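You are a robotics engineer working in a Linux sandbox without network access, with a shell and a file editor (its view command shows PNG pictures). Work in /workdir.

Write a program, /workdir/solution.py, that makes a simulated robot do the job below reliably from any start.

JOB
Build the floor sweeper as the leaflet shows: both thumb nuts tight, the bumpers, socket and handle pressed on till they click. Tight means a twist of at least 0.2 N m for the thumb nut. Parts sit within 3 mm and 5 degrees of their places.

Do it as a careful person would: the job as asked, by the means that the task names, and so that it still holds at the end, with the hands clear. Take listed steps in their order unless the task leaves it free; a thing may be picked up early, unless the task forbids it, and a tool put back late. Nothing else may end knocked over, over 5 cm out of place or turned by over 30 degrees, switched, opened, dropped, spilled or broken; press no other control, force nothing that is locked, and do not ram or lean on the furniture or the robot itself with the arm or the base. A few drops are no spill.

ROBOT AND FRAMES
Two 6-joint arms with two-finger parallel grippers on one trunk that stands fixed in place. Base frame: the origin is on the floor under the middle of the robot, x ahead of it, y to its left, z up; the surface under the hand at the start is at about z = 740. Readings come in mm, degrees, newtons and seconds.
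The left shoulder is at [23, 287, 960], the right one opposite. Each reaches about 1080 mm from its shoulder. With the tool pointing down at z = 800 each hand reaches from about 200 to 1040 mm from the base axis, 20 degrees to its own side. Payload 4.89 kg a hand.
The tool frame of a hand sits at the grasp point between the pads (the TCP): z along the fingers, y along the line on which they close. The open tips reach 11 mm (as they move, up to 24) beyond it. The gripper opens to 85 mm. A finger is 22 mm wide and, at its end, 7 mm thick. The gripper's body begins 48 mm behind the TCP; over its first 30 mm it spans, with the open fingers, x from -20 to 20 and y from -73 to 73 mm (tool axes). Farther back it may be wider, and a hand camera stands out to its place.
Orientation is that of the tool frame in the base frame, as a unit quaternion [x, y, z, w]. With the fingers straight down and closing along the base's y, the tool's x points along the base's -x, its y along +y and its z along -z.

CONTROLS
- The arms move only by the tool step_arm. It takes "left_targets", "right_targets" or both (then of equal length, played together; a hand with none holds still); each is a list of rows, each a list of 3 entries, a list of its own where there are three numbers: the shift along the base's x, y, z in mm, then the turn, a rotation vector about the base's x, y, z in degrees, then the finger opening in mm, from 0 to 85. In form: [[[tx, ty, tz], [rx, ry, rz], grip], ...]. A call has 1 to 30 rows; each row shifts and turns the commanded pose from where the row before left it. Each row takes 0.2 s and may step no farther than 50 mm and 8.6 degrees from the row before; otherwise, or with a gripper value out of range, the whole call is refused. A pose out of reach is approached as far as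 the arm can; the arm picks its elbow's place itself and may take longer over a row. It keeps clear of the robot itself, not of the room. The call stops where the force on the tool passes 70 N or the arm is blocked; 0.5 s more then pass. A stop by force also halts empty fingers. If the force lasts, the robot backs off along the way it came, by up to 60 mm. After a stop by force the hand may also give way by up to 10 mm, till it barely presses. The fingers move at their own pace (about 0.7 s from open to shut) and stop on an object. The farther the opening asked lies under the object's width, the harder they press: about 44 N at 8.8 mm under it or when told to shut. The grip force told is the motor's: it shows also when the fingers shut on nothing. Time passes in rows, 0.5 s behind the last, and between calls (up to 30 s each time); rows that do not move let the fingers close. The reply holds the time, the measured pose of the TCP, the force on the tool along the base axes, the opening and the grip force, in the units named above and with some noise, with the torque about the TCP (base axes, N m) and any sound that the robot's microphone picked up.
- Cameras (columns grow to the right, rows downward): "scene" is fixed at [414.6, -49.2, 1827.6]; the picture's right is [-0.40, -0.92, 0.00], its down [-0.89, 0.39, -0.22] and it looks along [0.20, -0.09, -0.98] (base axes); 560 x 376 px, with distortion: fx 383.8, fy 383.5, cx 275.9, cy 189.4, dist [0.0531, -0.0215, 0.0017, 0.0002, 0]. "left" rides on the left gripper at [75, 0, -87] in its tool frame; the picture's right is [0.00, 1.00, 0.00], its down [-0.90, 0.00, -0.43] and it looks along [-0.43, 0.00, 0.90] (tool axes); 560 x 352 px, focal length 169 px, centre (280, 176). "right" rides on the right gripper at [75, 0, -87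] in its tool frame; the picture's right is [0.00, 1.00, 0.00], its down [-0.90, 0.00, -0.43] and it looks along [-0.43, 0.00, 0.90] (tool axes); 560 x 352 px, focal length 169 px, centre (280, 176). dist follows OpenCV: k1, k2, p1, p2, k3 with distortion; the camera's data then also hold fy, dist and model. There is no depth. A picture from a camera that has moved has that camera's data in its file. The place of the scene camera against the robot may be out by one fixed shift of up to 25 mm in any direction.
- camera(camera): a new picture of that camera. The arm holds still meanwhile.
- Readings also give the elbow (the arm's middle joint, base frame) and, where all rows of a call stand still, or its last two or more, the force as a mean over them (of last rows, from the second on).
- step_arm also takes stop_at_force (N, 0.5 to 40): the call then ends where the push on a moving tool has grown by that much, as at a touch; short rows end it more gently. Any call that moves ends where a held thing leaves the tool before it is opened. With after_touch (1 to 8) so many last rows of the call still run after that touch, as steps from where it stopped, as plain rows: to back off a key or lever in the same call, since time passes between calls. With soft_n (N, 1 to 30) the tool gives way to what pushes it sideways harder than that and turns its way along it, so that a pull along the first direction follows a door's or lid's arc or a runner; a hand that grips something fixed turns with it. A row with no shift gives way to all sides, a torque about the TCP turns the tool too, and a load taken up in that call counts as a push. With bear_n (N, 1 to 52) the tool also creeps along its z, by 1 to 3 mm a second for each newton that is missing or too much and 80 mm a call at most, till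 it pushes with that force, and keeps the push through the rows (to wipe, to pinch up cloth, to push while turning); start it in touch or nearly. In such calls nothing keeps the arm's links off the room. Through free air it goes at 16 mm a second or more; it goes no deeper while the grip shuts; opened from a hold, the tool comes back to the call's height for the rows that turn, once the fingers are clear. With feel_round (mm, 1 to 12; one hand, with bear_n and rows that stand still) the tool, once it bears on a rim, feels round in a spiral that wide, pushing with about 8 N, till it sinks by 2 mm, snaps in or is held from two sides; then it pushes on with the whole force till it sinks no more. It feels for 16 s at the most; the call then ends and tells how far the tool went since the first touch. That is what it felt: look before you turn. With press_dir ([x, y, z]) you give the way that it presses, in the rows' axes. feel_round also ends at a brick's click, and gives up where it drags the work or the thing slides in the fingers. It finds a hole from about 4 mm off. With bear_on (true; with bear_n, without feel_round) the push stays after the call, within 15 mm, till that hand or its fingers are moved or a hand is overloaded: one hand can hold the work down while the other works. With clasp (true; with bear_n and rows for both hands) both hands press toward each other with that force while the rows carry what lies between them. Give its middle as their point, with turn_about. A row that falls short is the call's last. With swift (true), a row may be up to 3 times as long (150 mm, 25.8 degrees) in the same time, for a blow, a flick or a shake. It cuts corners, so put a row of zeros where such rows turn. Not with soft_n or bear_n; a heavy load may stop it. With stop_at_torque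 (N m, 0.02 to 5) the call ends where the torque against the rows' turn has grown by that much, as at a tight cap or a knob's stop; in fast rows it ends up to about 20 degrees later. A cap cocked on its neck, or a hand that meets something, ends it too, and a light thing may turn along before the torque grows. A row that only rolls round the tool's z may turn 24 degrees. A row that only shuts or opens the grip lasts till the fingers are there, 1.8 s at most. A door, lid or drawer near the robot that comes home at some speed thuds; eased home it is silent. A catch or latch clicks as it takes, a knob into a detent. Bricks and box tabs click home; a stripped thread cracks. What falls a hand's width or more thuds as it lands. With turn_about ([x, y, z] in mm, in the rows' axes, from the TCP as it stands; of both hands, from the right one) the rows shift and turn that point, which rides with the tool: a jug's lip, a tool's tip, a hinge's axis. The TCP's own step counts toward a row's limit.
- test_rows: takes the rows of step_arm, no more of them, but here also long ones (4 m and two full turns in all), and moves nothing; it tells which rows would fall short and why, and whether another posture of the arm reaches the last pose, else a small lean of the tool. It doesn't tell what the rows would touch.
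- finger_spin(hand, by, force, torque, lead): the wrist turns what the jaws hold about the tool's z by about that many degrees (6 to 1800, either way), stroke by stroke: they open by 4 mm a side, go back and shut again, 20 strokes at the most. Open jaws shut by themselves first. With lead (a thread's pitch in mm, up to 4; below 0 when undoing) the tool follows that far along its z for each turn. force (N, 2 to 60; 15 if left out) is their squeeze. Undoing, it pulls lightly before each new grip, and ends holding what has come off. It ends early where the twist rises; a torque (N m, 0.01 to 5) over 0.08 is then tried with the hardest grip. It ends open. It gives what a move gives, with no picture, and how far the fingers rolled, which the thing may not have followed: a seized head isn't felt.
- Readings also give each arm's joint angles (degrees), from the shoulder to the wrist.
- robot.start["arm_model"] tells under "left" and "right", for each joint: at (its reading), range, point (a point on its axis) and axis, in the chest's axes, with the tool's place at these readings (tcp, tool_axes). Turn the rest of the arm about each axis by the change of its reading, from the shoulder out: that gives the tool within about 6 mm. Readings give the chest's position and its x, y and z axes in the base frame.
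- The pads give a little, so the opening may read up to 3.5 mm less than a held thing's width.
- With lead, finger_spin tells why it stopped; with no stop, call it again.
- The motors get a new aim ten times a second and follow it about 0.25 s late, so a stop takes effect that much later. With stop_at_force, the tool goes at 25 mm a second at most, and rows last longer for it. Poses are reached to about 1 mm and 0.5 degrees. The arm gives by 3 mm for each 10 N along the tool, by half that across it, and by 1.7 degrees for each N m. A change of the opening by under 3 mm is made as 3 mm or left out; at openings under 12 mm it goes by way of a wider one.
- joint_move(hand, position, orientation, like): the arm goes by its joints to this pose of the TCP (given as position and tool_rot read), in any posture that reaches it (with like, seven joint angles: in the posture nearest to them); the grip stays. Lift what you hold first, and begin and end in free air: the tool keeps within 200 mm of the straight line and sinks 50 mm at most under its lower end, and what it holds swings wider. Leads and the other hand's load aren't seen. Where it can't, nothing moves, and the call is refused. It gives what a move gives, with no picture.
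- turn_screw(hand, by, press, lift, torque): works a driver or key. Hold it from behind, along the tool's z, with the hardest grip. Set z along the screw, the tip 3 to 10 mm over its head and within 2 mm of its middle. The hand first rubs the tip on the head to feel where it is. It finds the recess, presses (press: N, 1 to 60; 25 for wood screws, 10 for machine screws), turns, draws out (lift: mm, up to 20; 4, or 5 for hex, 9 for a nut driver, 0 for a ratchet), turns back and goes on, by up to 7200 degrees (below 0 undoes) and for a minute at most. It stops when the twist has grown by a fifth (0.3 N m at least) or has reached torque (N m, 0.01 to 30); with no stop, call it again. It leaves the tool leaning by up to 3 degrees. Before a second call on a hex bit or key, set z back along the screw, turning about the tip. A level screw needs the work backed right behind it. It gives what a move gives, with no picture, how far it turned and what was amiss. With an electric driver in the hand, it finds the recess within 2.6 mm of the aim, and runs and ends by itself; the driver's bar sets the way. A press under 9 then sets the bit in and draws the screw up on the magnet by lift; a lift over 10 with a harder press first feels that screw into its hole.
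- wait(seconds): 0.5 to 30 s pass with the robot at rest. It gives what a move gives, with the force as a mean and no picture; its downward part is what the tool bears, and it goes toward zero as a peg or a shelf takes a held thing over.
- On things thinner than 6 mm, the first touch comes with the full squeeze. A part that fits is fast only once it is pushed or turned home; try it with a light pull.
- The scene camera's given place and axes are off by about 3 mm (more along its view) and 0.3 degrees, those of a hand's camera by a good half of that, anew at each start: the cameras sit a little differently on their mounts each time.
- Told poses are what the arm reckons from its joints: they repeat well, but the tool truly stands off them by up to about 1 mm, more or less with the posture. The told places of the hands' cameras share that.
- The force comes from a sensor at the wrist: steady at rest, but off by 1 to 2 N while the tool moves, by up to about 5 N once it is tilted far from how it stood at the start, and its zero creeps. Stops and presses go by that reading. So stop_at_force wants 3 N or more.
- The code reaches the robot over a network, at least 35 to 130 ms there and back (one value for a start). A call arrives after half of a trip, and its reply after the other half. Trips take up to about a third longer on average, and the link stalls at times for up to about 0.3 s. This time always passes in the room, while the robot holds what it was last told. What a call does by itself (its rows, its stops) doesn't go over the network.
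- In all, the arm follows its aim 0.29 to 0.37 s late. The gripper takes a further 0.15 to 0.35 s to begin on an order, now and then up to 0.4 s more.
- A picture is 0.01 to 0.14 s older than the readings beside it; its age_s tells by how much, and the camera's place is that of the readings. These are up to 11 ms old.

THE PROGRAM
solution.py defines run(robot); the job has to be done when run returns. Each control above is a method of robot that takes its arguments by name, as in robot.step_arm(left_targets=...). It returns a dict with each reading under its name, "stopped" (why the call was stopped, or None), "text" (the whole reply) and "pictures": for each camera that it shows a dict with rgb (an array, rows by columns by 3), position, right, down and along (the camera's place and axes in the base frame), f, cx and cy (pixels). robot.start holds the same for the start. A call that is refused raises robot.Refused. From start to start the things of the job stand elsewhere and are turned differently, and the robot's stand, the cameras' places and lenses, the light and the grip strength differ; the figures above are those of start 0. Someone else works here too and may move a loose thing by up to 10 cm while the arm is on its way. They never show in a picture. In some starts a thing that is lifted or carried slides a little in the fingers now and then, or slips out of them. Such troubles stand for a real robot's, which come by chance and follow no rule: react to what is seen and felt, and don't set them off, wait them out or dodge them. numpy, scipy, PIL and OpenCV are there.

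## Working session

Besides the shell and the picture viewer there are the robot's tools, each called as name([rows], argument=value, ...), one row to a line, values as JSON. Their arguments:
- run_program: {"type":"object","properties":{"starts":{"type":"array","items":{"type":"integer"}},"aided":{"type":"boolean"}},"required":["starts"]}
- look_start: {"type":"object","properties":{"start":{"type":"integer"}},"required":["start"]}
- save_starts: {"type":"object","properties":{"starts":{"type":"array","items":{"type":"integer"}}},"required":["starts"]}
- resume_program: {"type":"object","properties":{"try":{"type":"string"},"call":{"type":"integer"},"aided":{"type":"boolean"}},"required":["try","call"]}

Start 0 reads:
clock: 0.0
left_position: [602.0, 131.3, 1038.2]
left_tool_rot: [-0.001, 1.0, 0.0, 0.0]
left_force: [0.0, 0.0, 0.0]
left_wrist_torque: [0.0, 0.0, 0.0]
left_finger_gap: 85.1
left_finger_force: 0.1
left_joint angles: [15.4, 16.1, 0.0, 86.9, 102.9, 90.0, 15.5]
left_elbow: [170.9, 382.0, 1368.0]
right_position: [575.4, -374.8, 1046.7]
right_tool_rot: [0.001, 1.0, 0.0, 0.0]
right_force: [0.0, 0.0, 0.0]
right_wrist_torque: [0.0, 0.0, 0.0]
right_finger_gap: 85.1
right_finger_force: 0.2
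right_joint angles: [-10.0, 2.6, 0.0, 101.5, 104.1, 90.0, -9.9]
right_elbow: [80.2, -416.0, 1385.1]
chest position: [-0.1, -0.1, 960.0]
chest axes: [[1.0, 0.0004, 0.0], [-0.0004, 1.0, 0.0], [0.0, 0.0, 1.0]]
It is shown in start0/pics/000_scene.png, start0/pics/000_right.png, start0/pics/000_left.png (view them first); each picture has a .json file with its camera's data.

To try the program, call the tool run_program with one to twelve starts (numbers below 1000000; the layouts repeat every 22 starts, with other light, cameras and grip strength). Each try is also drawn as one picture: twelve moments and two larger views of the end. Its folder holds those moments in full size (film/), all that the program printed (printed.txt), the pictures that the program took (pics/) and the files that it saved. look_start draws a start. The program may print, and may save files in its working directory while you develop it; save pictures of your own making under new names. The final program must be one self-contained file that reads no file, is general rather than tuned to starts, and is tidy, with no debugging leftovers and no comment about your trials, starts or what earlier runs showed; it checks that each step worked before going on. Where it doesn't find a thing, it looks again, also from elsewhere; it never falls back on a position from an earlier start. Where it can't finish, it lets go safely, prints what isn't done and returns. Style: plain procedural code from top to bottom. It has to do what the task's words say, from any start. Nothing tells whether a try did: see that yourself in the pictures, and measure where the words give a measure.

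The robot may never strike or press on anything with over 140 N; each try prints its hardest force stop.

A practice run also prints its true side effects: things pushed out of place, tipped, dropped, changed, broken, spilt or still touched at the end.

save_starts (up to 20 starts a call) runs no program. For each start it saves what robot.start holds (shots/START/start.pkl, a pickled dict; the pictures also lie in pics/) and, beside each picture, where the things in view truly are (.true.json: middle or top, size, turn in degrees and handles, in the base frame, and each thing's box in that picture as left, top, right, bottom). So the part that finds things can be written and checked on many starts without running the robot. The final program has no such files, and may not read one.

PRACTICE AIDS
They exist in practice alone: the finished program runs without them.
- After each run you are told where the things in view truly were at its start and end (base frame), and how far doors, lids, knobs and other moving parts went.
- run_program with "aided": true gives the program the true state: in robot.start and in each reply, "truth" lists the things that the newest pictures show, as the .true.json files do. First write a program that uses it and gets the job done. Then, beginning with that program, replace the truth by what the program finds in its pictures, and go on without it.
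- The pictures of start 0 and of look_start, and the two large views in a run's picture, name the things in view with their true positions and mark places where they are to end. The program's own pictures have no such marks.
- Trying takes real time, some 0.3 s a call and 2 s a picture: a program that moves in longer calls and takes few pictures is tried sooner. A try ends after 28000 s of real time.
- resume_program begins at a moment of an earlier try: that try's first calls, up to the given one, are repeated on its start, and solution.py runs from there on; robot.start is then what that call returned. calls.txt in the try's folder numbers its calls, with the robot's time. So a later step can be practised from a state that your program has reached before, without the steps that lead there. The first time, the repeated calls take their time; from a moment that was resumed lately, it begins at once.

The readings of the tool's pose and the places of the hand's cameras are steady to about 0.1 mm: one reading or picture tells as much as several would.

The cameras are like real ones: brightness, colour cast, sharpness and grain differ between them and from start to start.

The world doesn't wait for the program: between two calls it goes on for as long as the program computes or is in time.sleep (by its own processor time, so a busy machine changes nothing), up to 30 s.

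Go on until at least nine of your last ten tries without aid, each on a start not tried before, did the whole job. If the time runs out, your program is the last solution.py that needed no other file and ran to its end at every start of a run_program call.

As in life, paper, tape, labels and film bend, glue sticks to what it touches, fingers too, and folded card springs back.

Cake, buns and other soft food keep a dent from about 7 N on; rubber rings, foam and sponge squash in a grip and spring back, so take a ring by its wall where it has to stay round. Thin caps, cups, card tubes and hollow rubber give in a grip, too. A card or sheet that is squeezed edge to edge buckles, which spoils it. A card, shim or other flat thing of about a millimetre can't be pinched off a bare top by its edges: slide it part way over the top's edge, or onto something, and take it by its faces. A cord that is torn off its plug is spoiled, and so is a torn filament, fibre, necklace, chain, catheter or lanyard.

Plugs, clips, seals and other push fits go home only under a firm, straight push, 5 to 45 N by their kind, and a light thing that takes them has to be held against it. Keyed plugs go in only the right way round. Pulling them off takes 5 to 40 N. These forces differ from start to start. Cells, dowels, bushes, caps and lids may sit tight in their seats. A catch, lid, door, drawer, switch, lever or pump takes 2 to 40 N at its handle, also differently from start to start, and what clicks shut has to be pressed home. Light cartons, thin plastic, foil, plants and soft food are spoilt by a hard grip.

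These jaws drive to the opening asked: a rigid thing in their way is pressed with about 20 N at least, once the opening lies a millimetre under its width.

```bash
cd /workdir; ls -laR . | head -50; cat start0/pics/*.json; nproc; free -g; python3 -c "import cv2, scipy, numpy; print(cv2.__version__, scipy.__version__, numpy.__version__)"
```

```text
.:
total 16
drwxr-xr-x  4 agent agent 4096 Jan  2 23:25 .
drwxr-xr-x 22 root  root  4096 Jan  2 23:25 ..
drwxr-xr-x  2 agent agent 4096 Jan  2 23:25 pics
drwxr-xr-x  3 agent agent 4096 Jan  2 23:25 start0

./pics:
total 8
drwxr-xr-x 2 agent agent 4096 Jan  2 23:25 .
drwxr-xr-x 4 agent agent 4096 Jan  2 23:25 ..

./start0:
total 12
drwxr-xr-x 3 agent agent 4096 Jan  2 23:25 .
drwxr-xr-x 4 agent agent 4096 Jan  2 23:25 ..
drwxr-xr-x 2 agent agent 4096 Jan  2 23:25 pics

./start0/pics:
total 928
drwxr-xr-x 2 agent agent   4096 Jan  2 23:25 .
drwxr-xr-x 3 agent agent   4096 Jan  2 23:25 ..
-rw-r--r-- 1 agent agent    192 Jan  1  1970 000_left.json
-rw-r--r-- 1 agent agent 321651 Jan  1  1970 000_left.png
-rw-r--r-- 1 agent agent    193 Jan  1  1970 000_right.json
-rw-r--r-- 1 agent agent 272656 Jan  1  1970 000_right.png
-rw-r--r-- 1 agent agent    274 Jan  1  1970 000_scene.json
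-rw-r--r-- 1 agent agent 330557 Jan  1  1970 000_scene.png
{"position": [526.5, 131.4, 1126.1], "right": [0.0004, 1.0, 0.0013], "down": [0.9034, -0.0009, 0.4288], "along": [0.4288, 0.001, -0.9034], "f": 169.1, "cx": 280.0, "cy": 176.0, "age_s": 0.023}{"position": [499.4, -374.9, 1133.2], "right": [0.0027, 1.0, 0.0017], "down": [0.9034, -0.0031, 0.4289], "along": [0.4289, 0.0003, -0.9034], "f": 169.1, "cx": 280.0, "cy": 176.0, "age_s": 0.05}{"position": [414.6, -49.2, 1827.6], "right": [-0.4002, -0.9164, 0.0], "down": [-0.8946, 0.3907, -0.217], "along": [0.1989, -0.0869, -0.9762], "f": 383.8, "cx": 275.9, "cy": 189.4, "fy": 383.5, "dist": [0.0531, -0.0215, 0.0017, 0.0002, 0], "model": "radial", "age_s": 0.073}2
               total        used        free      shared  buff/cache   available
Mem:               3           0           3           0           0           3
Swap:              0           0           0
4.12.0 1.16.1 2.3.5
```

View /workdir/start0/pics/000_scene.png

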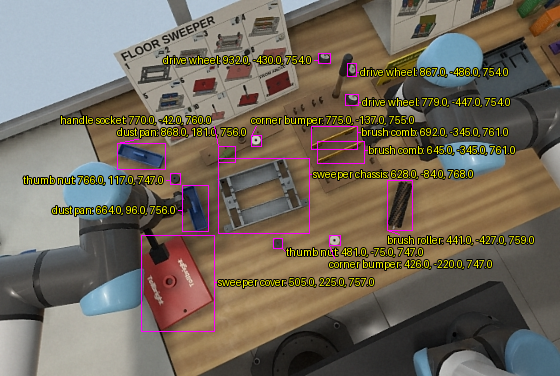

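View /workdir/start0/pics/000_right.png

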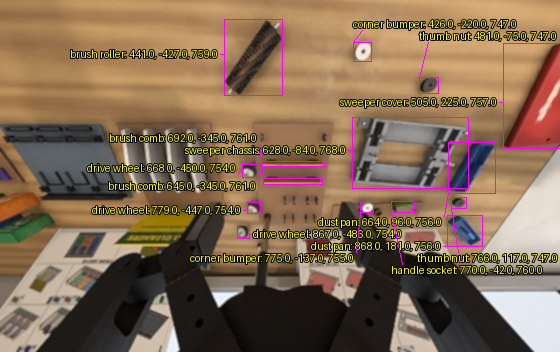

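View /workdir/start0/pics/000_left.png

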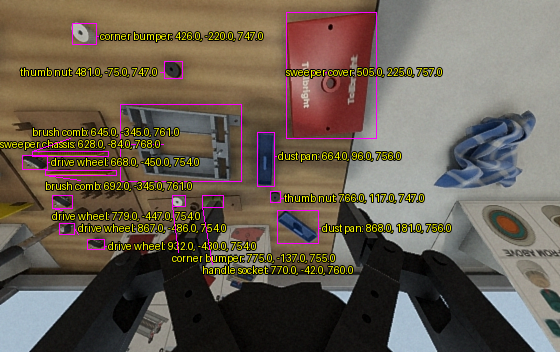

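save_starts(starts=[0,1,2,3,4,5,6,7,8,9,10,11])

```text
shots/0: start.pkl, pics/000_scene.true.json, pics/000_right.true.json, pics/000_left.true.json
shots/1: start.pkl, pics/000_scene.true.json, pics/000_right.true.json, pics/000_left.true.json
shots/2: start.pkl, pics/000_scene.true.json, pics/000_right.true.json, pics/000_left.true.json
shots/3: start.pkl, pics/000_scene.true.json, pics/000_right.true.json, pics/000_left.true.json
shots/4: start.pkl, pics/000_scene.true.json, pics/000_right.true.json, pics/000_left.true.json
shots/5: start.pkl, pics/000_scene.true.json, pics/000_right.true.json, pics/000_left.true.json
shots/6: start.pkl, pics/000_scene.true.json, pics/000_right.true.json, pics/000_left.true.json
shots/7: start.pkl, pics/000_scene.true.json, pics/000_right.true.json, pics/000_left.true.json
shots/8: start.pkl, pics/000_scene.true.json, pics/000_right.true.json, pics/000_left.true.json
shots/9: start.pkl, pics/000_scene.true.json, pics/000_right.true.json, pics/000_left.true.json
shots/10: start.pkl, pics/000_scene.true.json, pics/000_right.true.json, pics/000_left.true.json
shots/11: start.pkl, pics/000_scene.true.json, pics/000_right.true.json, pics/000_left.true.json
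```

save_starts(starts=[12,13,14,15,16,17,18,19,20,21])

```text
shots/12: start.pkl, pics/000_scene.true.json, pics/000_right.true.json, pics/000_left.true.json
shots/13: start.pkl, pics/000_scene.true.json, pics/000_right.true.json, pics/000_left.true.json
shots/14: start.pkl, pics/000_scene.true.json, pics/000_right.true.json, pics/000_left.true.json
shots/15: start.pkl, pics/000_scene.true.json, pics/000_right.true.json, pics/000_left.true.json
shots/16: start.pkl, pics/000_scene.true.json, pics/000_right.true.json, pics/000_left.true.json
shots/17: start.pkl, pics/000_scene.true.json, pics/000_right.true.json, pics/000_left.true.json
shots/18: start.pkl, pics/000_scene.true.json, pics/000_right.true.json, pics/000_left.true.json
shots/19: start.pkl, pics/000_scene.true.json, pics/000_right.true.json, pics/000_left.true.json
shots/20: start.pkl, pics/000_scene.true.json, pics/000_right.true.json, pics/000_left.true.json
shots/21: start.pkl, pics/000_scene.true.json, pics/000_right.true.json, pics/000_left.true.json
```

```bash
cd /workdir; ls -R shots/0; cat shots/0/pics/000_scene.true.json; echo; python3 -c "
import pickle
d=pickle.load(open('shots/0/start.pkl','rb'))
for k,v in d.items():
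    if k=='pictures':
        for c,p in v.items(): print(c,{a:(b if a!='rgb' else b.shape) for a,b in p.items()})
    else: print(k,repr(v))
"
```

```text
shots/0:
pics
start.pkl

shots/0/pics:
000_left.json
000_left.png
000_left.true.json
000_right.json
000_right.png
000_right.true.json
000_scene.json
000_scene.png
000_scene.true.json
{"time_s": 0.0, "things": [{"name": "sweeper chassis", "centre": [628.0, -84.0, 768.0], "size": [248.0, 150.0, 57.0], "yaw": -95.0, "tilt": 0, "foot_top_z": [740.0, 797.0], "box": [218, 158, 309, 233]}, {"name": "brush roller", "centre": [441.0, -427.0, 759.0], "size": [147.0, 36.0, 36.0], "yaw": -43.0, "tilt": 71, "foot_top_z": [735.0, 782.0], "box": [387, 180, 412, 230]}, {"name": "drive wheel", "centre": [932.0, -430.0, 754.0], "size": [30.0, 38.0, 38.0], "yaw": 139.0, "tilt": 121, "foot_top_z": [730.0, 778.0], "box": [318, 53, 330, 63]}, {"name": "drive wheel", "centre": [668.0, -450.0, 754.0], "size": [30.0, 38.0, 38.0], "yaw": 143.0, "tilt": 111, "foot_top_z": [727.0, 781.0]}, {"name": "drive wheel", "centre": [779.0, -447.0, 754.0], "size": [30.0, 38.0, 38.0], "yaw": 130.0, "tilt": 62, "foot_top_z": [728.0, 780.0], "box": [345, 94, 358, 105]}, {"name": "drive wheel", "centre": [867.0, -486.0, 754.0], "size": [30.0, 38.0, 38.0], "yaw": 53.0, "tilt": 62, "foot_top_z": [728.0, 780.0], "box": [347, 63, 356, 76]}, {"name": "brush comb", "centre": [645.0, -345.0, 761.0], "size": [143.0, 3.0, 26.0], "yaw": -90.0, "tilt": 0, "foot_top_z": [748.0, 774.0], "box": [317, 141, 364, 163]}, {"name": "dust pan", "centre": [664.0, 96.0, 756.0], "size": [128.0, 37.0, 32.0], "yaw": -3.0, "tilt": 0, "foot_top_z": [740.0, 772.0], "box": [182, 185, 208, 231]}, {"name": "brush comb", "centre": [692.0, -345.0, 761.0], "size": [143.0, 3.0, 26.0], "yaw": -90.0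, "tilt": 0, "foot_top_z": [748.0, 774.0], "box": [311, 126, 357, 149]}, {"name": "dust pan", "centre": [868.0, 181.0, 756.0], "size": [128.0, 37.0, 32.0], "yaw": -132.0, "tilt": 0, "foot_top_z": [740.0, 772.0], "box": [117, 143, 165, 169]}, {"name": "sweeper cover", "centre": [505.0, 225.0, 757.0], "size": [200.0, 152.0, 35.0], "yaw": 5.0, "tilt": 0, "foot_top_z": [740.0, 775.0], "box": [141, 235, 214, 331]}, {"name": "thumb nut", "centre": [766.0, 117.0, 747.0], "size": [27.0, 27.0, 15.0], "yaw": 156.0, "tilt": 0, "foot_top_z": [740.0, 755.0], "box": [170, 173, 180, 184]}, {"name": "corner bumper", "centre": [775.0, -137.0, 755.0], "size": [27.0, 27.0, 14.0], "yaw": 2.0, "tilt": 0, "foot_top_z": [748.0, 762.0], "box": [251, 135, 261, 146]}, {"name": "thumb nut", "centre": [481.0, -75.0, 747.0], "size": [27.0, 27.0, 15.0], "yaw": -174.0, "tilt": 0, "foot_top_z": [740.0, 755.0], "box": [273, 238, 282, 248]}, {"name": "corner bumper", "centre": [426.0, -220.0, 747.0], "size": [27.0, 27.0, 14.0], "yaw": 175.0, "tilt": 0, "foot_top_z": [740.0, 754.0], "box": [329, 235, 340, 245]}, {"name": "handle socket", "centre": [770.0, -42.0, 760.0], "size": [25.0, 25.0, 46.0], "yaw": 19.0, "tilt": 90, "foot_top_z": [748.0, 773.0], "box": [218, 146, 235, 162]}]}
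stopped None
text 'clock: 0.0\nleft_position: [602.0, 131.3, 1038.2]\nleft_tool_rot: [-0.001, 1.0, 0.0, 0.0]\nleft_force: [0.0, 0.0, 0.0]\nleft_wrist_torque: [0.0, 0.0, 0.0]\nleft_finger_gap: 85.1\nleft_finger_force: 0.1\nleft_joint angles: [15.4, 16.1, 0.0, 86.9, 102.9, 90.0, 15.5]\nleft_elbow: [170.9, 382.0, 1368.0]\nright_position: [575.4, -374.8, 1046.7]\nright_tool_rot: [0.001, 1.0, 0.0, 0.0]\nright_force: [0.0, 0.0, 0.0]\nright_wrist_torque: [0.0, 0.0, 0.0]\nright_finger_gap: 85.1\nright_finger_force: 0.2\nright_joint angles: [-10.0, 2.6, 0.0, 101.5, 104.1, 90.0, -9.9]\nright_elbow: [80.2, -416.0, 1385.1]\nchest position: [-0.1, -0.1, 960.0]\nchest axes: [[1.0, 0.0004, 0.0], [-0.0004, 1.0, 0.0], [0.0, 0.0, 1.0]]'
clock 0.0
left_position [602.0, 131.3, 1038.2]
left_tool_rot [-0.001, 1.0, 0.0, 0.0]
left_force [0.0, 0.0, 0.0]
left_wrist_torque [0.0, 0.0, 0.0]
left_finger_gap 85.1
left_finger_force 0.1
left_joint angles [15.4, 16.1, 0.0, 86.9, 102.9, 90.0, 15.5]
left_elbow [170.9, 382.0, 1368.0]
right_position [575.4, -374.8, 1046.7]
right_tool_rot [0.001, 1.0, 0.0, 0.0]
right_force [0.0, 0.0, 0.0]
right_wrist_torque [0.0, 0.0, 0.0]
right_finger_gap 85.1
right_finger_force 0.2
right_joint angles [-10.0, 2.6, 0.0, 101.5, 104.1, 90.0, -9.9]
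right_elbow [80.2, -416.0, 1385.1]
chest position [-0.1, -0.1, 960.0]
chest axes [[1.0, 0.0004, 0.0], [-0.0004, 1.0, 0.0], [0.0, 0.0, 1.0]]
scene {'position': array([ 414.6,  -49.2, 1827.6]), 'right': array([-0.4002, -0.9164,  0.    ]), 'down': array([-0.8946,  0.3907, -0.217 ]), 'along': array([ 0.1989, -0.0869, -0.9762]), 'f': 383.8, 'cx': 275.9, 'cy': 189.4, 'fy': 383.5, 'dist': array([ 0.0531, -0.0215,  0.0017,  0.0002,  0.    ]), 'model': 'radial', 'age_s': 0.073, 'rgb': (376, 560, 3)}
right {'position': array([ 499.4, -374.9, 1133.2]), 'right': array([0.0027, 1.    , 0.0017]), 'down': array([ 0.9034, -0.0031,  0.4289]), 'along': array([ 4.289e-01,  3.000e-04, -9.034e-01]), 'f': 169.1, 'cx': 280.0, 'cy': 176.0, 'age_s': 0.05, 'rgb': (352, 560, 3)}
left {'position': array([ 526.5,  131.4, 1126.1]), 'right': array([4.0e-04, 1.0e+00, 1.3e-03]), 'down': array([ 9.034e-01, -9.000e-04,  4.288e-01]), 'along': array([ 0.4288,  0.001 , -0.9034]), 'f': 169.1, 'cx': 280.0, 'cy': 176.0, 'age_s': 0.023, 'rgb': (352, 560, 3)}
arm_model {'left': {'at': [15.43, 16.07, 0.0, 86.89, 102.94, 89.99, 15.47], 'range': [[-170.0, 170.0], [-95.0, 112.0], [0.0, 0.0], [2.0, 164.0], [-66.0, 273.0], [-170.0, 170.0], [-175.0, 175.0]], 'point': [[60.0, 420.0, 0.0], [23.3, 287.0, 0.0], [23.3, 287.0, 0.0], [171.5, 381.9, 408.4], [539.8, 280.3, 320.5], [506.0, 157.9, 320.5], [602.3, 131.3, 220.4]], 'axis': [[0.0, 0.0, -1.0], [0.2661, 0.9639, 0.0], [0.0, 0.0, 0.0], [0.2661, 0.9639, 0.0], [-0.2661, -0.9639, 0.0], [0.9639, -0.2661, -0.0004], [0.0004, 0.0, 1.0]], 'slides': [False, False, False, False, False, False, False], 'tcp': [602.3, 131.3, 78.4], 'tool_axes': [[-1.0, -0.0007, 0.0004], [-0.0007, 1.0, 0.0], [-0.0004, 0.0, -1.0]]}, 'right': {'at': [-10.03, 2.62, 0.0, 101.51, 104.1, 89.98, -9.94], 'range':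 [[-170.0, 170.0], [-95.0, 112.0], [0.0, 0.0], [2.0, 164.0], [-66.0, 273.0], [-170.0, 170.0], [-175.0, 175.0]], 'point': [[60.0, -420.0, 0.0], [84.0, -284.1, 0.0], [84.0, -284.1, 0.0], [80.3, -416.5, 424.6], [454.7, -482.7, 328.8], [476.8, -357.6, 328.8], [575.2, -375.0, 228.8]], 'axis': [[0.0, 0.0, 1.0], [0.1742, 0.9847, 0.0], [0.0, 0.0, 0.0], [0.1742, 0.9847, 0.0], [-0.1742, -0.9847, 0.0], [-0.9847, 0.1742, 0.0005], [-0.0005, 0.0005, -1.0]], 'slides': [False, False, False, False, False, False, False], 'tcp': [575.1, -374.9, 86.7], 'tool_axes': [[-1.0, 0.0016, 0.0005], [0.0016, 1.0, 0.0005], [-0.0005, 0.0005, -1.0]]}}
```

```bash
cd /workdir; mkdir -p v; cat > mont.py <<'E'
import cv2,sys,numpy as np
def mont(files,out,cols=2,scale=1.0):
    ims=[cv2.imread(f) if isinstance(f,str) else f for f in files]
    ims=[cv2.resize(i,None,fx=scale,fy=scale,interpolation=cv2.INTER_CUBIC) for i in ims]
    h=max(i.shape[0] for i in ims); w=max(i.shape[1] for i in ims)
    rows=(len(ims)+cols-1)//cols
    M=np.zeros((rows*h,cols*w,3),np.uint8)
    for k,i in enumerate(ims):
        M[k//cols*h:k//cols*h+i.shape[0],k%cols*w:k%cols*w+i.shape[1]]=i
        if isinstance(files[k],str):
            cv2.putText(M,files[k][-30:],(k%cols*w+3,k//cols*h+12),0,0.4,(0,255,0),1)
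    cv2.imwrite(out,M)
if __name__=='__main__':
    mont(sys.argv[4:],sys.argv[1],int(sys.argv[2]),float(sys.argv[3]))
E
python3 mont.py v/a.png 1 3 shots/0/pics/000_scene.png
python3 mont.py v/b.png 3 1.15 shots/{1,2,3,4,5,6,7,8,9}/pics/000_scene.png
python3 - <<'E'
import json
for s in range(22):
    T={}
    for c in ['scene','left','right']:
        for t in json.load(open(f'shots/{s}/pics/000_{c}.true.json'))['things']:
            T[(t['name'],tuple(t['centre']))]=t
    print('==',s)
    if s<4:
      for k in sorted(T):
        t=T[k]; print('  ',t['name'],t['centre'],t['size'],t['yaw'],t['tilt'],t['foot_top_z'],[ (a,t[a]) for a in t if a not in('name','centre','size','yaw','tilt','foot_top_z','box')])
    else:
        import collections
        print(dict(collections.Counter((k[0].split()[-1]+str([int(x) for x in T[k]['size']])) for k in sorted(T))))
E
```

```text
== 0
   brush comb [645.0, -345.0, 761.0] [143.0, 3.0, 26.0] -90.0 0 [748.0, 774.0] []
   brush comb [692.0, -345.0, 761.0] [143.0, 3.0, 26.0] -90.0 0 [748.0, 774.0] []
   brush roller [441.0, -427.0, 759.0] [147.0, 36.0, 36.0] -43.0 71 [735.0, 782.0] []
   corner bumper [426.0, -220.0, 747.0] [27.0, 27.0, 14.0] 175.0 0 [740.0, 754.0] []
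   corner bumper [775.0, -137.0, 755.0] [27.0, 27.0, 14.0] 2.0 0 [748.0, 762.0] []
   drive wheel [668.0, -450.0, 754.0] [30.0, 38.0, 38.0] 143.0 111 [727.0, 781.0] []
   drive wheel [779.0, -447.0, 754.0] [30.0, 38.0, 38.0] 130.0 62 [728.0, 780.0] []
   drive wheel [867.0, -486.0, 754.0] [30.0, 38.0, 38.0] 53.0 62 [728.0, 780.0] []
   drive wheel [932.0, -430.0, 754.0] [30.0, 38.0, 38.0] 139.0 121 [730.0, 778.0] []
   dust pan [664.0, 96.0, 756.0] [128.0, 37.0, 32.0] -3.0 0 [740.0, 772.0] []
   dust pan [868.0, 181.0, 756.0] [128.0, 37.0, 32.0] -132.0 0 [740.0, 772.0] []
   handle socket [770.0, -42.0, 760.0] [25.0, 25.0, 46.0] 19.0 90 [748.0, 773.0] []
   sweeper chassis [628.0, -84.0, 768.0] [248.0, 150.0, 57.0] -95.0 0 [740.0, 797.0] []
   sweeper cover [505.0, 225.0, 757.0] [200.0, 152.0, 35.0] 5.0 0 [740.0, 775.0] []
   thumb nut [481.0, -75.0, 747.0] [27.0, 27.0, 15.0] -174.0 0 [740.0, 755.0] []
   thumb nut [766.0, 117.0, 747.0] [27.0, 27.0, 15.0] 156.0 0 [740.0, 755.0] []
== 1
   brush comb [595.0, -195.0, 761.0] [143.0, 3.0, 26.0] -90.0 0 [748.0, 774.0] []
   brush comb [642.0, -195.0, 761.0] [143.0, 3.0, 26.0] -90.0 0 [748.0, 774.0] []
   brush roller [510.0, -182.0, 766.0] [147.0, 36.0, 36.0] 115.0 0 [748.0, 784.0] []
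   corner bumper [458.0, 27.0, 747.0] [27.0, 27.0, 14.0] 21.0 0 [740.0, 754.0] []
   corner bumper [759.0, -43.0, 755.0] [27.0, 27.0, 14.0] -87.0 0 [748.0, 762.0] []
   drive wheel [621.0, -303.0, 754.0] [30.0, 38.0, 38.0] -98.0 98 [730.0, 779.0] []
   drive wheel [741.0, -311.0, 754.0] [30.0, 38.0, 38.0] 165.0 121 [730.0, 778.0] []
   drive wheel [821.0, -318.0, 754.0] [30.0, 38.0, 38.0] 78.0 115 [728.0, 780.0] []
   drive wheel [833.0, -179.0, 754.0] [30.0, 38.0, 38.0] 116.0 62 [728.0, 780.0] []
   dust pan [765.0, 283.0, 756.0] [128.0, 37.0, 32.0] 91.0 0 [740.0, 772.0] []
   dust pan [872.0, 356.0, 756.0] [128.0, 37.0, 32.0] 163.0 0 [740.0, 772.0] []
   handle socket [695.0, 231.0, 752.0] [25.0, 25.0, 46.0] 76.0 90 [740.0, 765.0] []
   sweeper chassis [605.0, 62.0, 768.0] [248.0, 150.0, 57.0] -87.0 0 [740.0, 797.0] []
   sweeper cover [479.0, 350.0, 757.0] [200.0, 152.0, 35.0] 75.0 0 [740.0, 775.0] []
   thumb nut [403.0, 145.0, 747.0] [27.0, 27.0, 15.0] 77.0 0 [740.0, 755.0] []
   thumb nut [768.0, 160.0, 755.0] [27.0, 27.0, 15.0] -133.0 0 [748.0, 763.0] []
== 2
   brush comb [645.0, -345.0, 761.0] [143.0, 3.0, 26.0] -90.0 0 [748.0, 774.0] []
   brush comb [692.0, -345.0, 761.0] [143.0, 3.0, 26.0] -90.0 0 [748.0, 774.0] []
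   brush roller [512.0, -186.0, 758.0] [147.0, 36.0, 36.0] -104.0 0 [740.0, 776.0] []
   corner bumper [767.0, -225.0, 751.0] [27.0, 27.0, 14.0] -160.0 22 [738.0, 765.0] []
   corner bumper [834.0, -137.0, 747.0] [27.0, 27.0, 14.0] 101.0 0 [740.0, 754.0] []
   drive wheel [587.0, -293.0, 766.0] [30.0, 38.0, 38.0] 128.0 9 [744.0, 789.0] []
   drive wheel [673.0, -453.0, 754.0] [30.0, 38.0, 38.0] -99.0 75 [728.0, 780.0] []
   drive wheel [767.0, -406.0, 766.0] [30.0, 38.0, 38.0] 105.0 9 [744.0, 789.0] []
   drive wheel [856.0, -389.0, 754.0] [30.0, 38.0, 38.0] -148.0 74 [728.0, 780.0] []
   dust pan [747.0, 217.0, 756.0] [128.0, 37.0, 32.0] -89.0 0 [740.0, 772.0] []
   dust pan [820.0, 214.0, 756.0] [128.0, 37.0, 32.0] -94.0 0 [740.0, 772.0] []
   handle socket [913.0, 186.0, 752.0] [25.0, 25.0, 46.0] -168.0 90 [740.0, 765.0] []
   sweeper chassis [645.0, -90.0, 768.0] [248.0, 150.0, 57.0] -90.0 0 [740.0, 797.0] []
   sweeper cover [559.0, 242.0, 757.0] [200.0, 152.0, 35.0] 79.0 0 [740.0, 775.0] []
   thumb nut [680.0, 87.0, 747.0] [27.0, 27.0, 15.0] -133.0 0 [740.0, 755.0] []
   thumb nut [750.0, 93.0, 747.0] [27.0, 27.0, 15.0] 74.0 0 [740.0, 755.0] []
== 3
   brush comb [645.0, -195.0, 761.0] [143.0, 3.0, 26.0] -90.0 0 [748.0, 774.0] []
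   brush comb [692.0, -195.0, 761.0] [143.0, 3.0, 26.0] -90.0 0 [748.0, 774.0] []
   brush roller [606.0, -219.0, 766.0] [147.0, 36.0, 36.0] 97.0 0 [748.0, 784.0] []
   corner bumper [677.0, -315.0, 747.0] [27.0, 27.0, 14.0] 65.0 0 [740.0, 754.0] []
   corner bumper [764.0, 215.0, 747.0] [27.0, 27.0, 14.0] 85.0 0 [740.0, 754.0] []
   drive wheel [485.0, -276.0, 754.0] [30.0, 38.0, 38.0] -4.0 121 [730.0, 778.0] []
   drive wheel [708.0, -325.0, 754.0] [30.0, 38.0, 38.0] -94.0 88 [731.0, 777.0] []
   drive wheel [746.0, -249.0, 766.0] [30.0, 38.0, 38.0] 3.0 9 [744.0, 789.0] []
   drive wheel [886.0, -288.0, 754.0] [30.0, 38.0, 38.0] 69.0 62 [728.0, 780.0] []
   dust pan [754.0, 342.0, 756.0] [128.0, 37.0, 32.0] -91.0 0 [740.0, 772.0] []
   dust pan [841.0, 309.0, 756.0] [128.0, 37.0, 32.0] -92.0 0 [740.0, 772.0] []
   handle socket [507.0, 37.0, 752.0] [25.0, 25.0, 46.0] 137.0 90 [740.0, 765.0] []
   sweeper chassis [646.0, 53.0, 768.0] [248.0, 150.0, 57.0] -92.0 0 [740.0, 797.0] []
   sweeper cover [596.0, 316.0, 757.0] [200.0, 152.0, 35.0] 174.0 0 [740.0, 775.0] []
   thumb nut [521.0, -112.0, 747.0] [27.0, 27.0, 15.0] 56.0 0 [740.0, 755.0] []
   thumb nut [846.0, 136.0, 747.0] [27.0, 27.0, 15.0] -10.0 0 [740.0, 755.0] []
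== 4
{'comb[143, 3, 26]': 2, 'roller[147, 36, 36]': 1, 'bumper[27, 27, 14]': 2, 'wheel[30, 38, 38]': 4, 'pan[128, 37, 32]': 2, 'socket[25, 25, 46]': 1, 'chassis[248, 150, 57]': 1, 'cover[200, 152, 35]': 1, 'nut[27, 27, 15]': 2}
== 5
{'comb[143, 3, 26]': 2, 'roller[147, 36, 36]': 1, 'bumper[27, 27, 14]': 2, 'wheel[30, 38, 38]': 4, 'pan[128, 37, 32]': 2, 'socket[25, 25, 46]': 1, 'chassis[248, 150, 57]': 1, 'cover[200, 152, 35]': 1, 'nut[27, 27, 15]': 2}
== 6
{'comb[143, 3, 26]': 2, 'roller[147, 36, 36]': 1, 'bumper[27, 27, 14]': 2, 'wheel[30, 38, 38]': 4, 'pan[128, 37, 32]': 2, 'socket[25, 25, 46]': 1, 'chassis[248, 150, 57]': 1, 'cover[200, 152, 35]': 1, 'nut[27, 27, 15]': 2}
== 7
{'comb[143, 3, 26]': 2, 'roller[147, 36, 36]': 1, 'bumper[27, 27, 14]': 2, 'wheel[30, 38, 38]': 4, 'pan[128, 37, 32]': 2, 'socket[25, 25, 46]': 1, 'chassis[248, 150, 57]': 1, 'cover[200, 152, 35]': 1, 'nut[27, 27, 15]': 2}
== 8
{'comb[143, 3, 26]': 2, 'roller[147, 36, 36]': 1, 'bumper[27, 27, 14]': 2, 'wheel[30, 38, 38]': 4, 'pan[128, 37, 32]': 2, 'socket[25, 25, 46]': 1, 'chassis[248, 150, 57]': 1, 'cover[200, 152, 35]': 1, 'nut[27, 27, 15]': 2}
== 9
{'comb[143, 3, 26]': 2, 'roller[147, 36, 36]': 1, 'bumper[27, 27, 14]': 2, 'wheel[30, 38, 38]': 4, 'pan[128, 37, 32]': 2, 'socket[25, 25, 46]': 1, 'chassis[248, 150, 57]': 1, 'cover[200, 152, 35]': 1, 'nut[27, 27, 15]': 2}
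== 10
{'comb[143, 3, 26]': 2, 'roller[147, 36, 36]': 1, 'bumper[27, 27, 14]': 2, 'wheel[30, 38, 38]': 4, 'pan[128, 37, 32]': 2, 'socket[25, 25, 46]': 1, 'chassis[248, 150, 57]': 1, 'cover[200, 152, 35]': 1, 'nut[27, 27, 15]': 2}
== 11
{'comb[143, 3, 26]': 2, 'roller[147, 36, 36]': 1, 'bumper[27, 27, 14]': 2, 'wheel[30, 38, 38]': 4, 'pan[128, 37, 32]': 2, 'socket[25, 25, 46]': 1, 'chassis[248, 150, 57]': 1, 'cover[200, 152, 35]': 1, 'nut[27, 27, 15]': 2}
== 12
{'comb[143, 3, 26]': 2, 'roller[147, 36, 36]': 1, 'bumper[27, 27, 14]': 2, 'wheel[30, 38, 38]': 4, 'pan[128, 37, 32]': 2, 'socket[25, 25, 46]': 1, 'chassis[248, 150, 57]': 1, 'cover[200, 152, 35]': 1, 'nut[27, 27, 15]': 2}
== 13
{'comb[143, 3, 26]': 2, 'roller[147, 36, 36]': 1, 'bumper[27, 27, 14]': 2, 'wheel[30, 38, 38]': 4, 'pan[128, 37, 32]': 2, 'socket[25, 25, 46]': 1, 'chassis[248, 150, 57]': 1, 'cover[200, 152, 35]': 1, 'nut[27, 27, 15]': 2}
== 14
{'comb[143, 3, 26]': 2, 'roller[147, 36, 36]': 1, 'bumper[27, 27, 14]': 2, 'wheel[30, 38, 38]': 4, 'pan[128, 37, 32]': 2, 'socket[25, 25, 46]': 1, 'chassis[248, 150, 57]': 1, 'cover[200, 152, 35]': 1, 'nut[27, 27, 15]': 2}
== 15
{'comb[143, 3, 26]': 2, 'roller[147, 36, 36]': 1, 'bumper[27, 27, 14]': 2, 'wheel[30, 38, 38]': 4, 'pan[128, 37, 32]': 2, 'socket[25, 25, 46]': 1, 'chassis[248, 150, 57]': 1, 'cover[200, 152, 35]': 1, 'nut[27, 27, 15]': 2}
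== 16
{'comb[143, 3, 26]': 2, 'roller[147, 36, 36]': 1, 'bumper[27, 27, 14]': 2, 'wheel[30, 38, 38]': 4, 'pan[128, 37, 32]': 2, 'socket[25, 25, 46]': 1, 'chassis[248, 150, 57]': 1, 'cover[200, 152, 35]': 1, 'nut[27, 27, 15]': 2}
== 17
{'comb[143, 3, 26]': 2, 'roller[147, 36, 36]': 1, 'bumper[27, 27, 14]': 2, 'wheel[30, 38, 38]': 4, 'pan[128, 37, 32]': 2, 'socket[25, 25, 46]': 1, 'chassis[248, 150, 57]': 1, 'cover[200, 152, 35]': 1, 'nut[27, 27, 15]': 2}
== 18
{'comb[143, 3, 26]': 2, 'roller[147, 36, 36]': 1, 'bumper[27, 27, 14]': 2, 'wheel[30, 38, 38]': 4, 'pan[128, 37, 32]': 2, 'socket[25, 25, 46]': 1, 'chassis[248, 150, 57]': 1, 'cover[200, 152, 35]': 1, 'nut[27, 27, 15]': 2}
== 19
{'comb[143, 3, 26]': 2, 'roller[147, 36, 36]': 1, 'bumper[27, 27, 14]': 2, 'wheel[30, 38, 38]': 4, 'pan[128, 37, 32]': 2, 'socket[25, 25, 46]': 1, 'chassis[248, 150, 57]': 1, 'cover[200, 152, 35]': 1, 'nut[27, 27, 15]': 2}
== 20
{'comb[143, 3, 26]': 2, 'roller[147, 36, 36]': 1, 'bumper[27, 27, 14]': 2, 'wheel[30, 38, 38]': 4, 'pan[128, 37, 32]': 2, 'socket[25, 25, 46]': 1, 'chassis[248, 150, 57]': 1, 'cover[200, 152, 35]': 1, 'nut[27, 27, 15]': 2}
== 21
{'comb[143, 3, 26]': 2, 'roller[147, 36, 36]': 1, 'bumper[27, 27, 14]': 2, 'wheel[30, 38, 38]': 4, 'pan[128, 37, 32]': 2, 'socket[25, 25, 46]': 1, 'chassis[248, 150, 57]': 1, 'cover[200, 152, 35]': 1, 'nut[27, 27, 15]': 2}
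```

View /workdir/v/a.png

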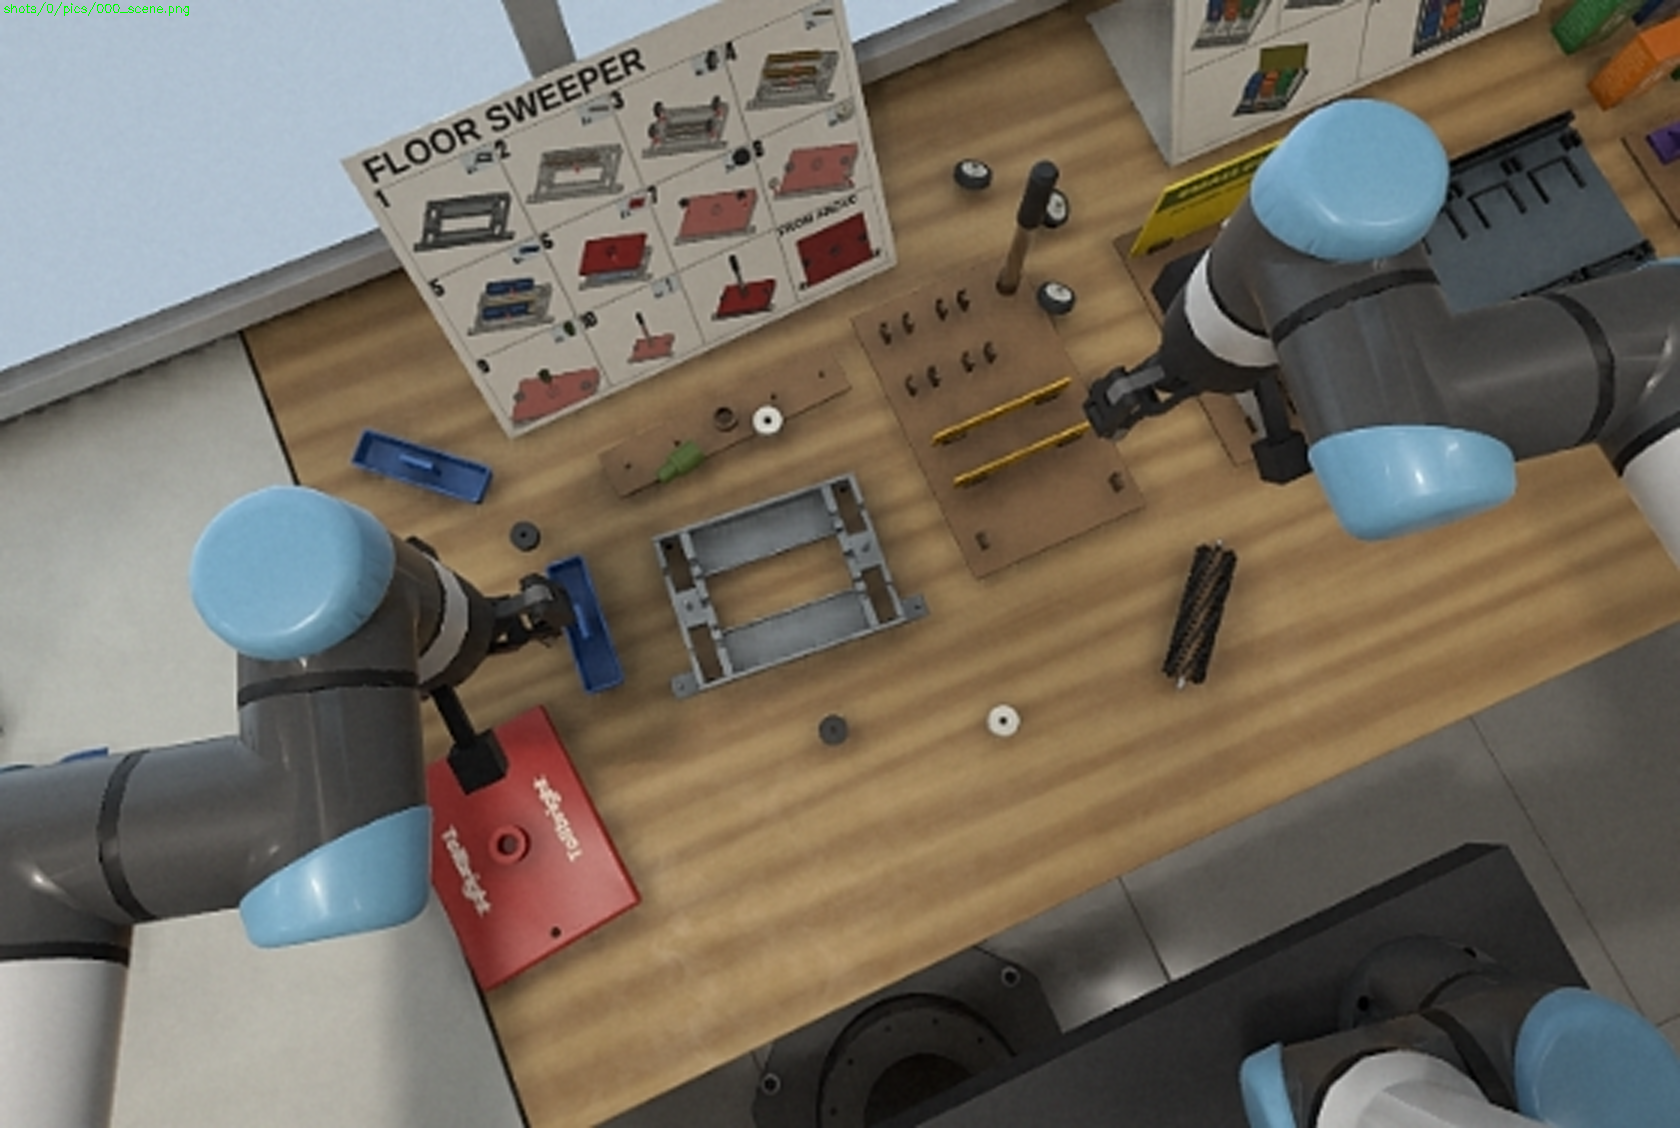

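View /workdir/v/b.png

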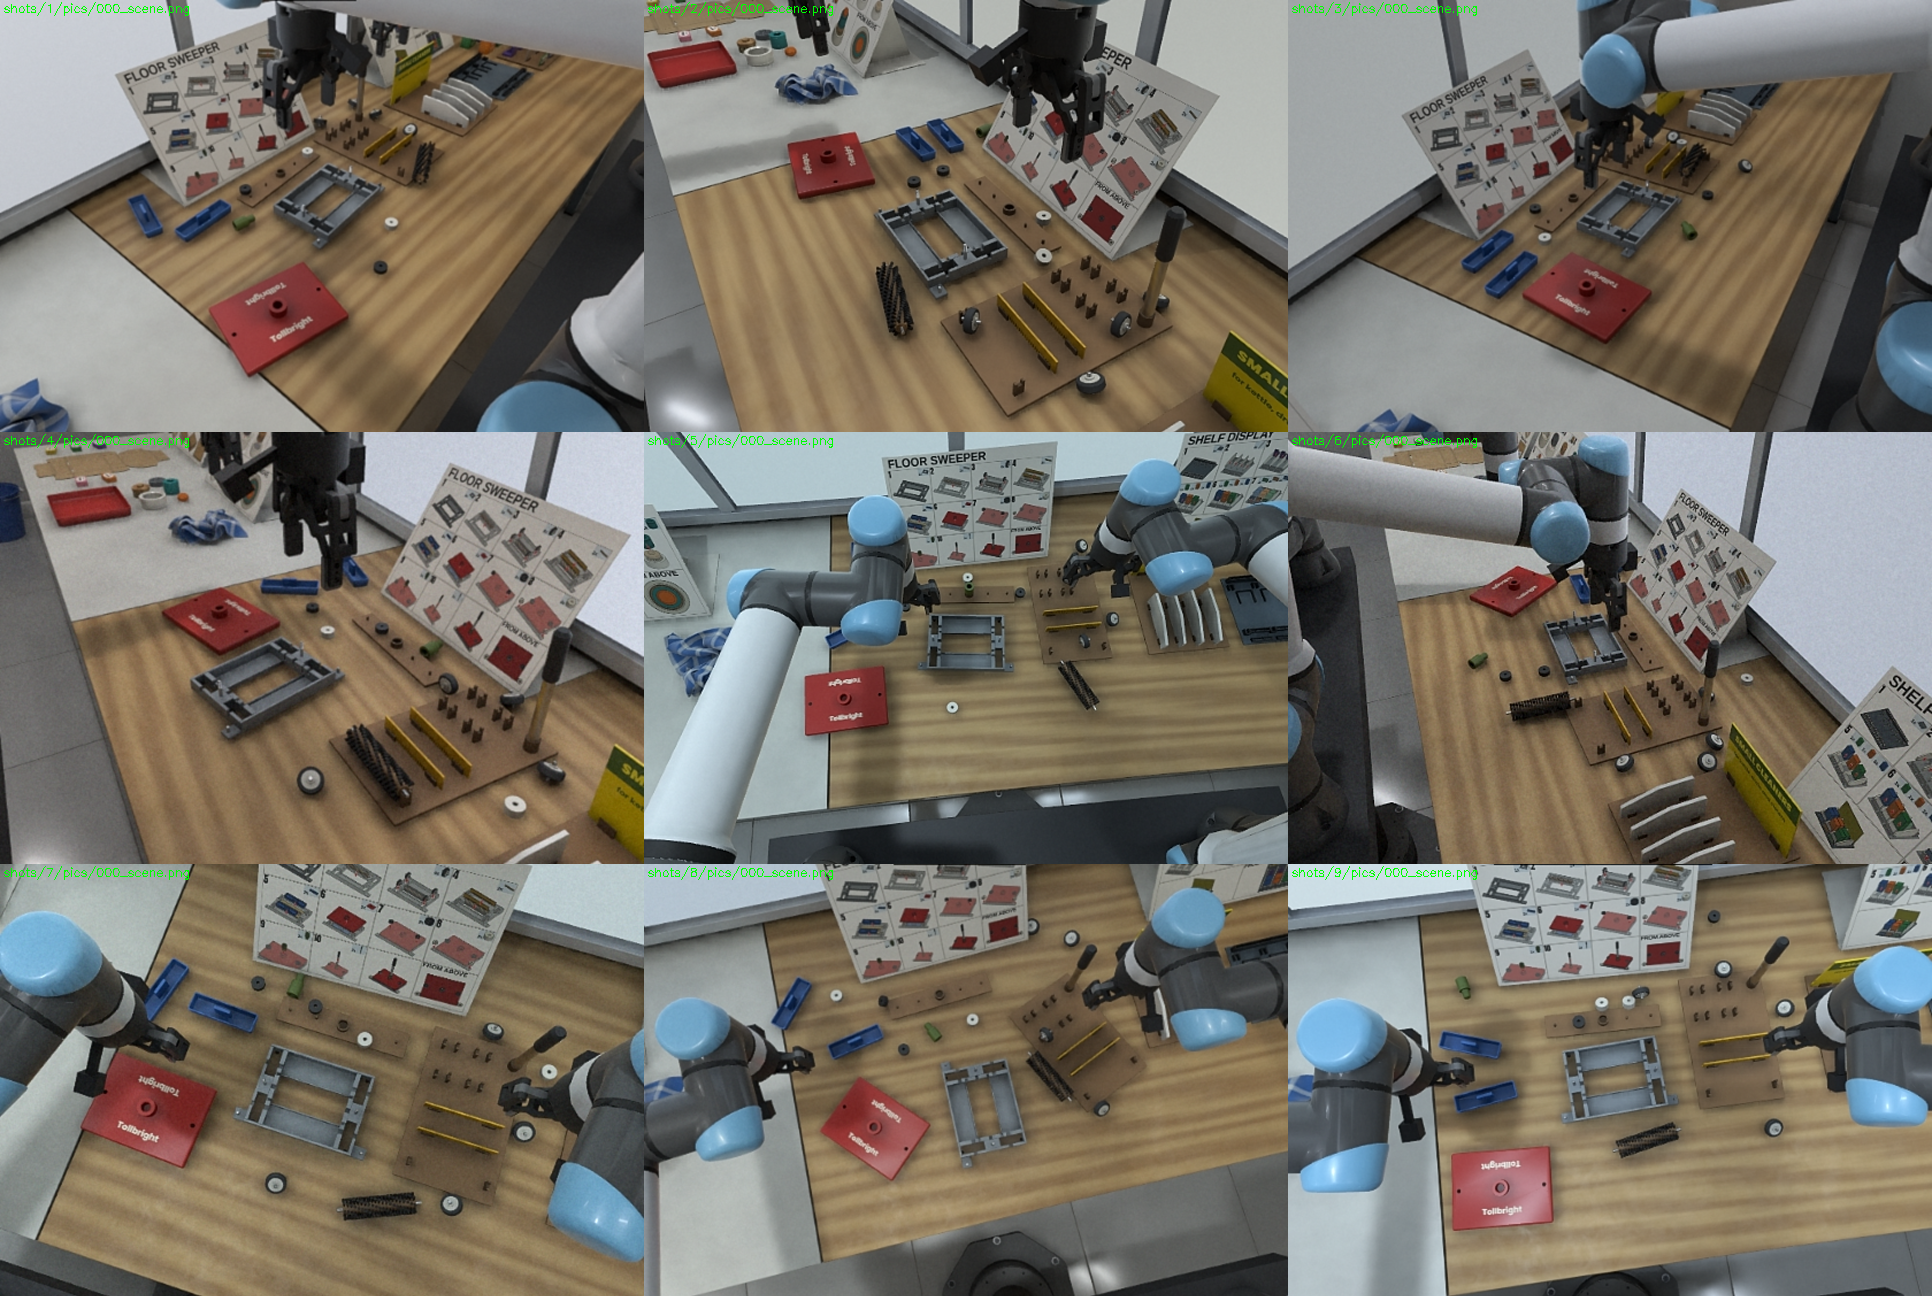

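```bash
cd /workdir; python3 mont.py v/b.png 3 1.1 shots/{10,11,12,13,14,15,16,17,18,19,20,21}/pics/000_scene.png
python3 - <<'E'
import json,pickle
for s in range(22):
    T={}
    for c in ['scene','left','right']:
        for t in json.load(open(f'shots/{s}/pics/000_{c}.true.json'))['things']:
            T[(t['name'],tuple(t['centre']))]=t
    d=pickle.load(open(f'shots/{s}/start.pkl','rb'))
    print('==',s,d['left_position'],d['right_position'],d['scene']['position'],d['scene']['f'],d['left']['f'],d['right']['f'],d['chest position'],d['scene']['rgb'].shape,d['left']['rgb'].shape, 'dist' in d['left'])
    if s>=4: print('   '+'; '.join('%s %d,%d,%d y%d t%d'%(T[k]['name'].split()[-1][:4],*T[k]['centre'],T[k]['yaw'],T[k]['tilt']) for k in sorted(T)))
E
```

```text
Traceback (most recent call last):
  File "<stdin>", line 8, in <module>
KeyError: 'scene'
```

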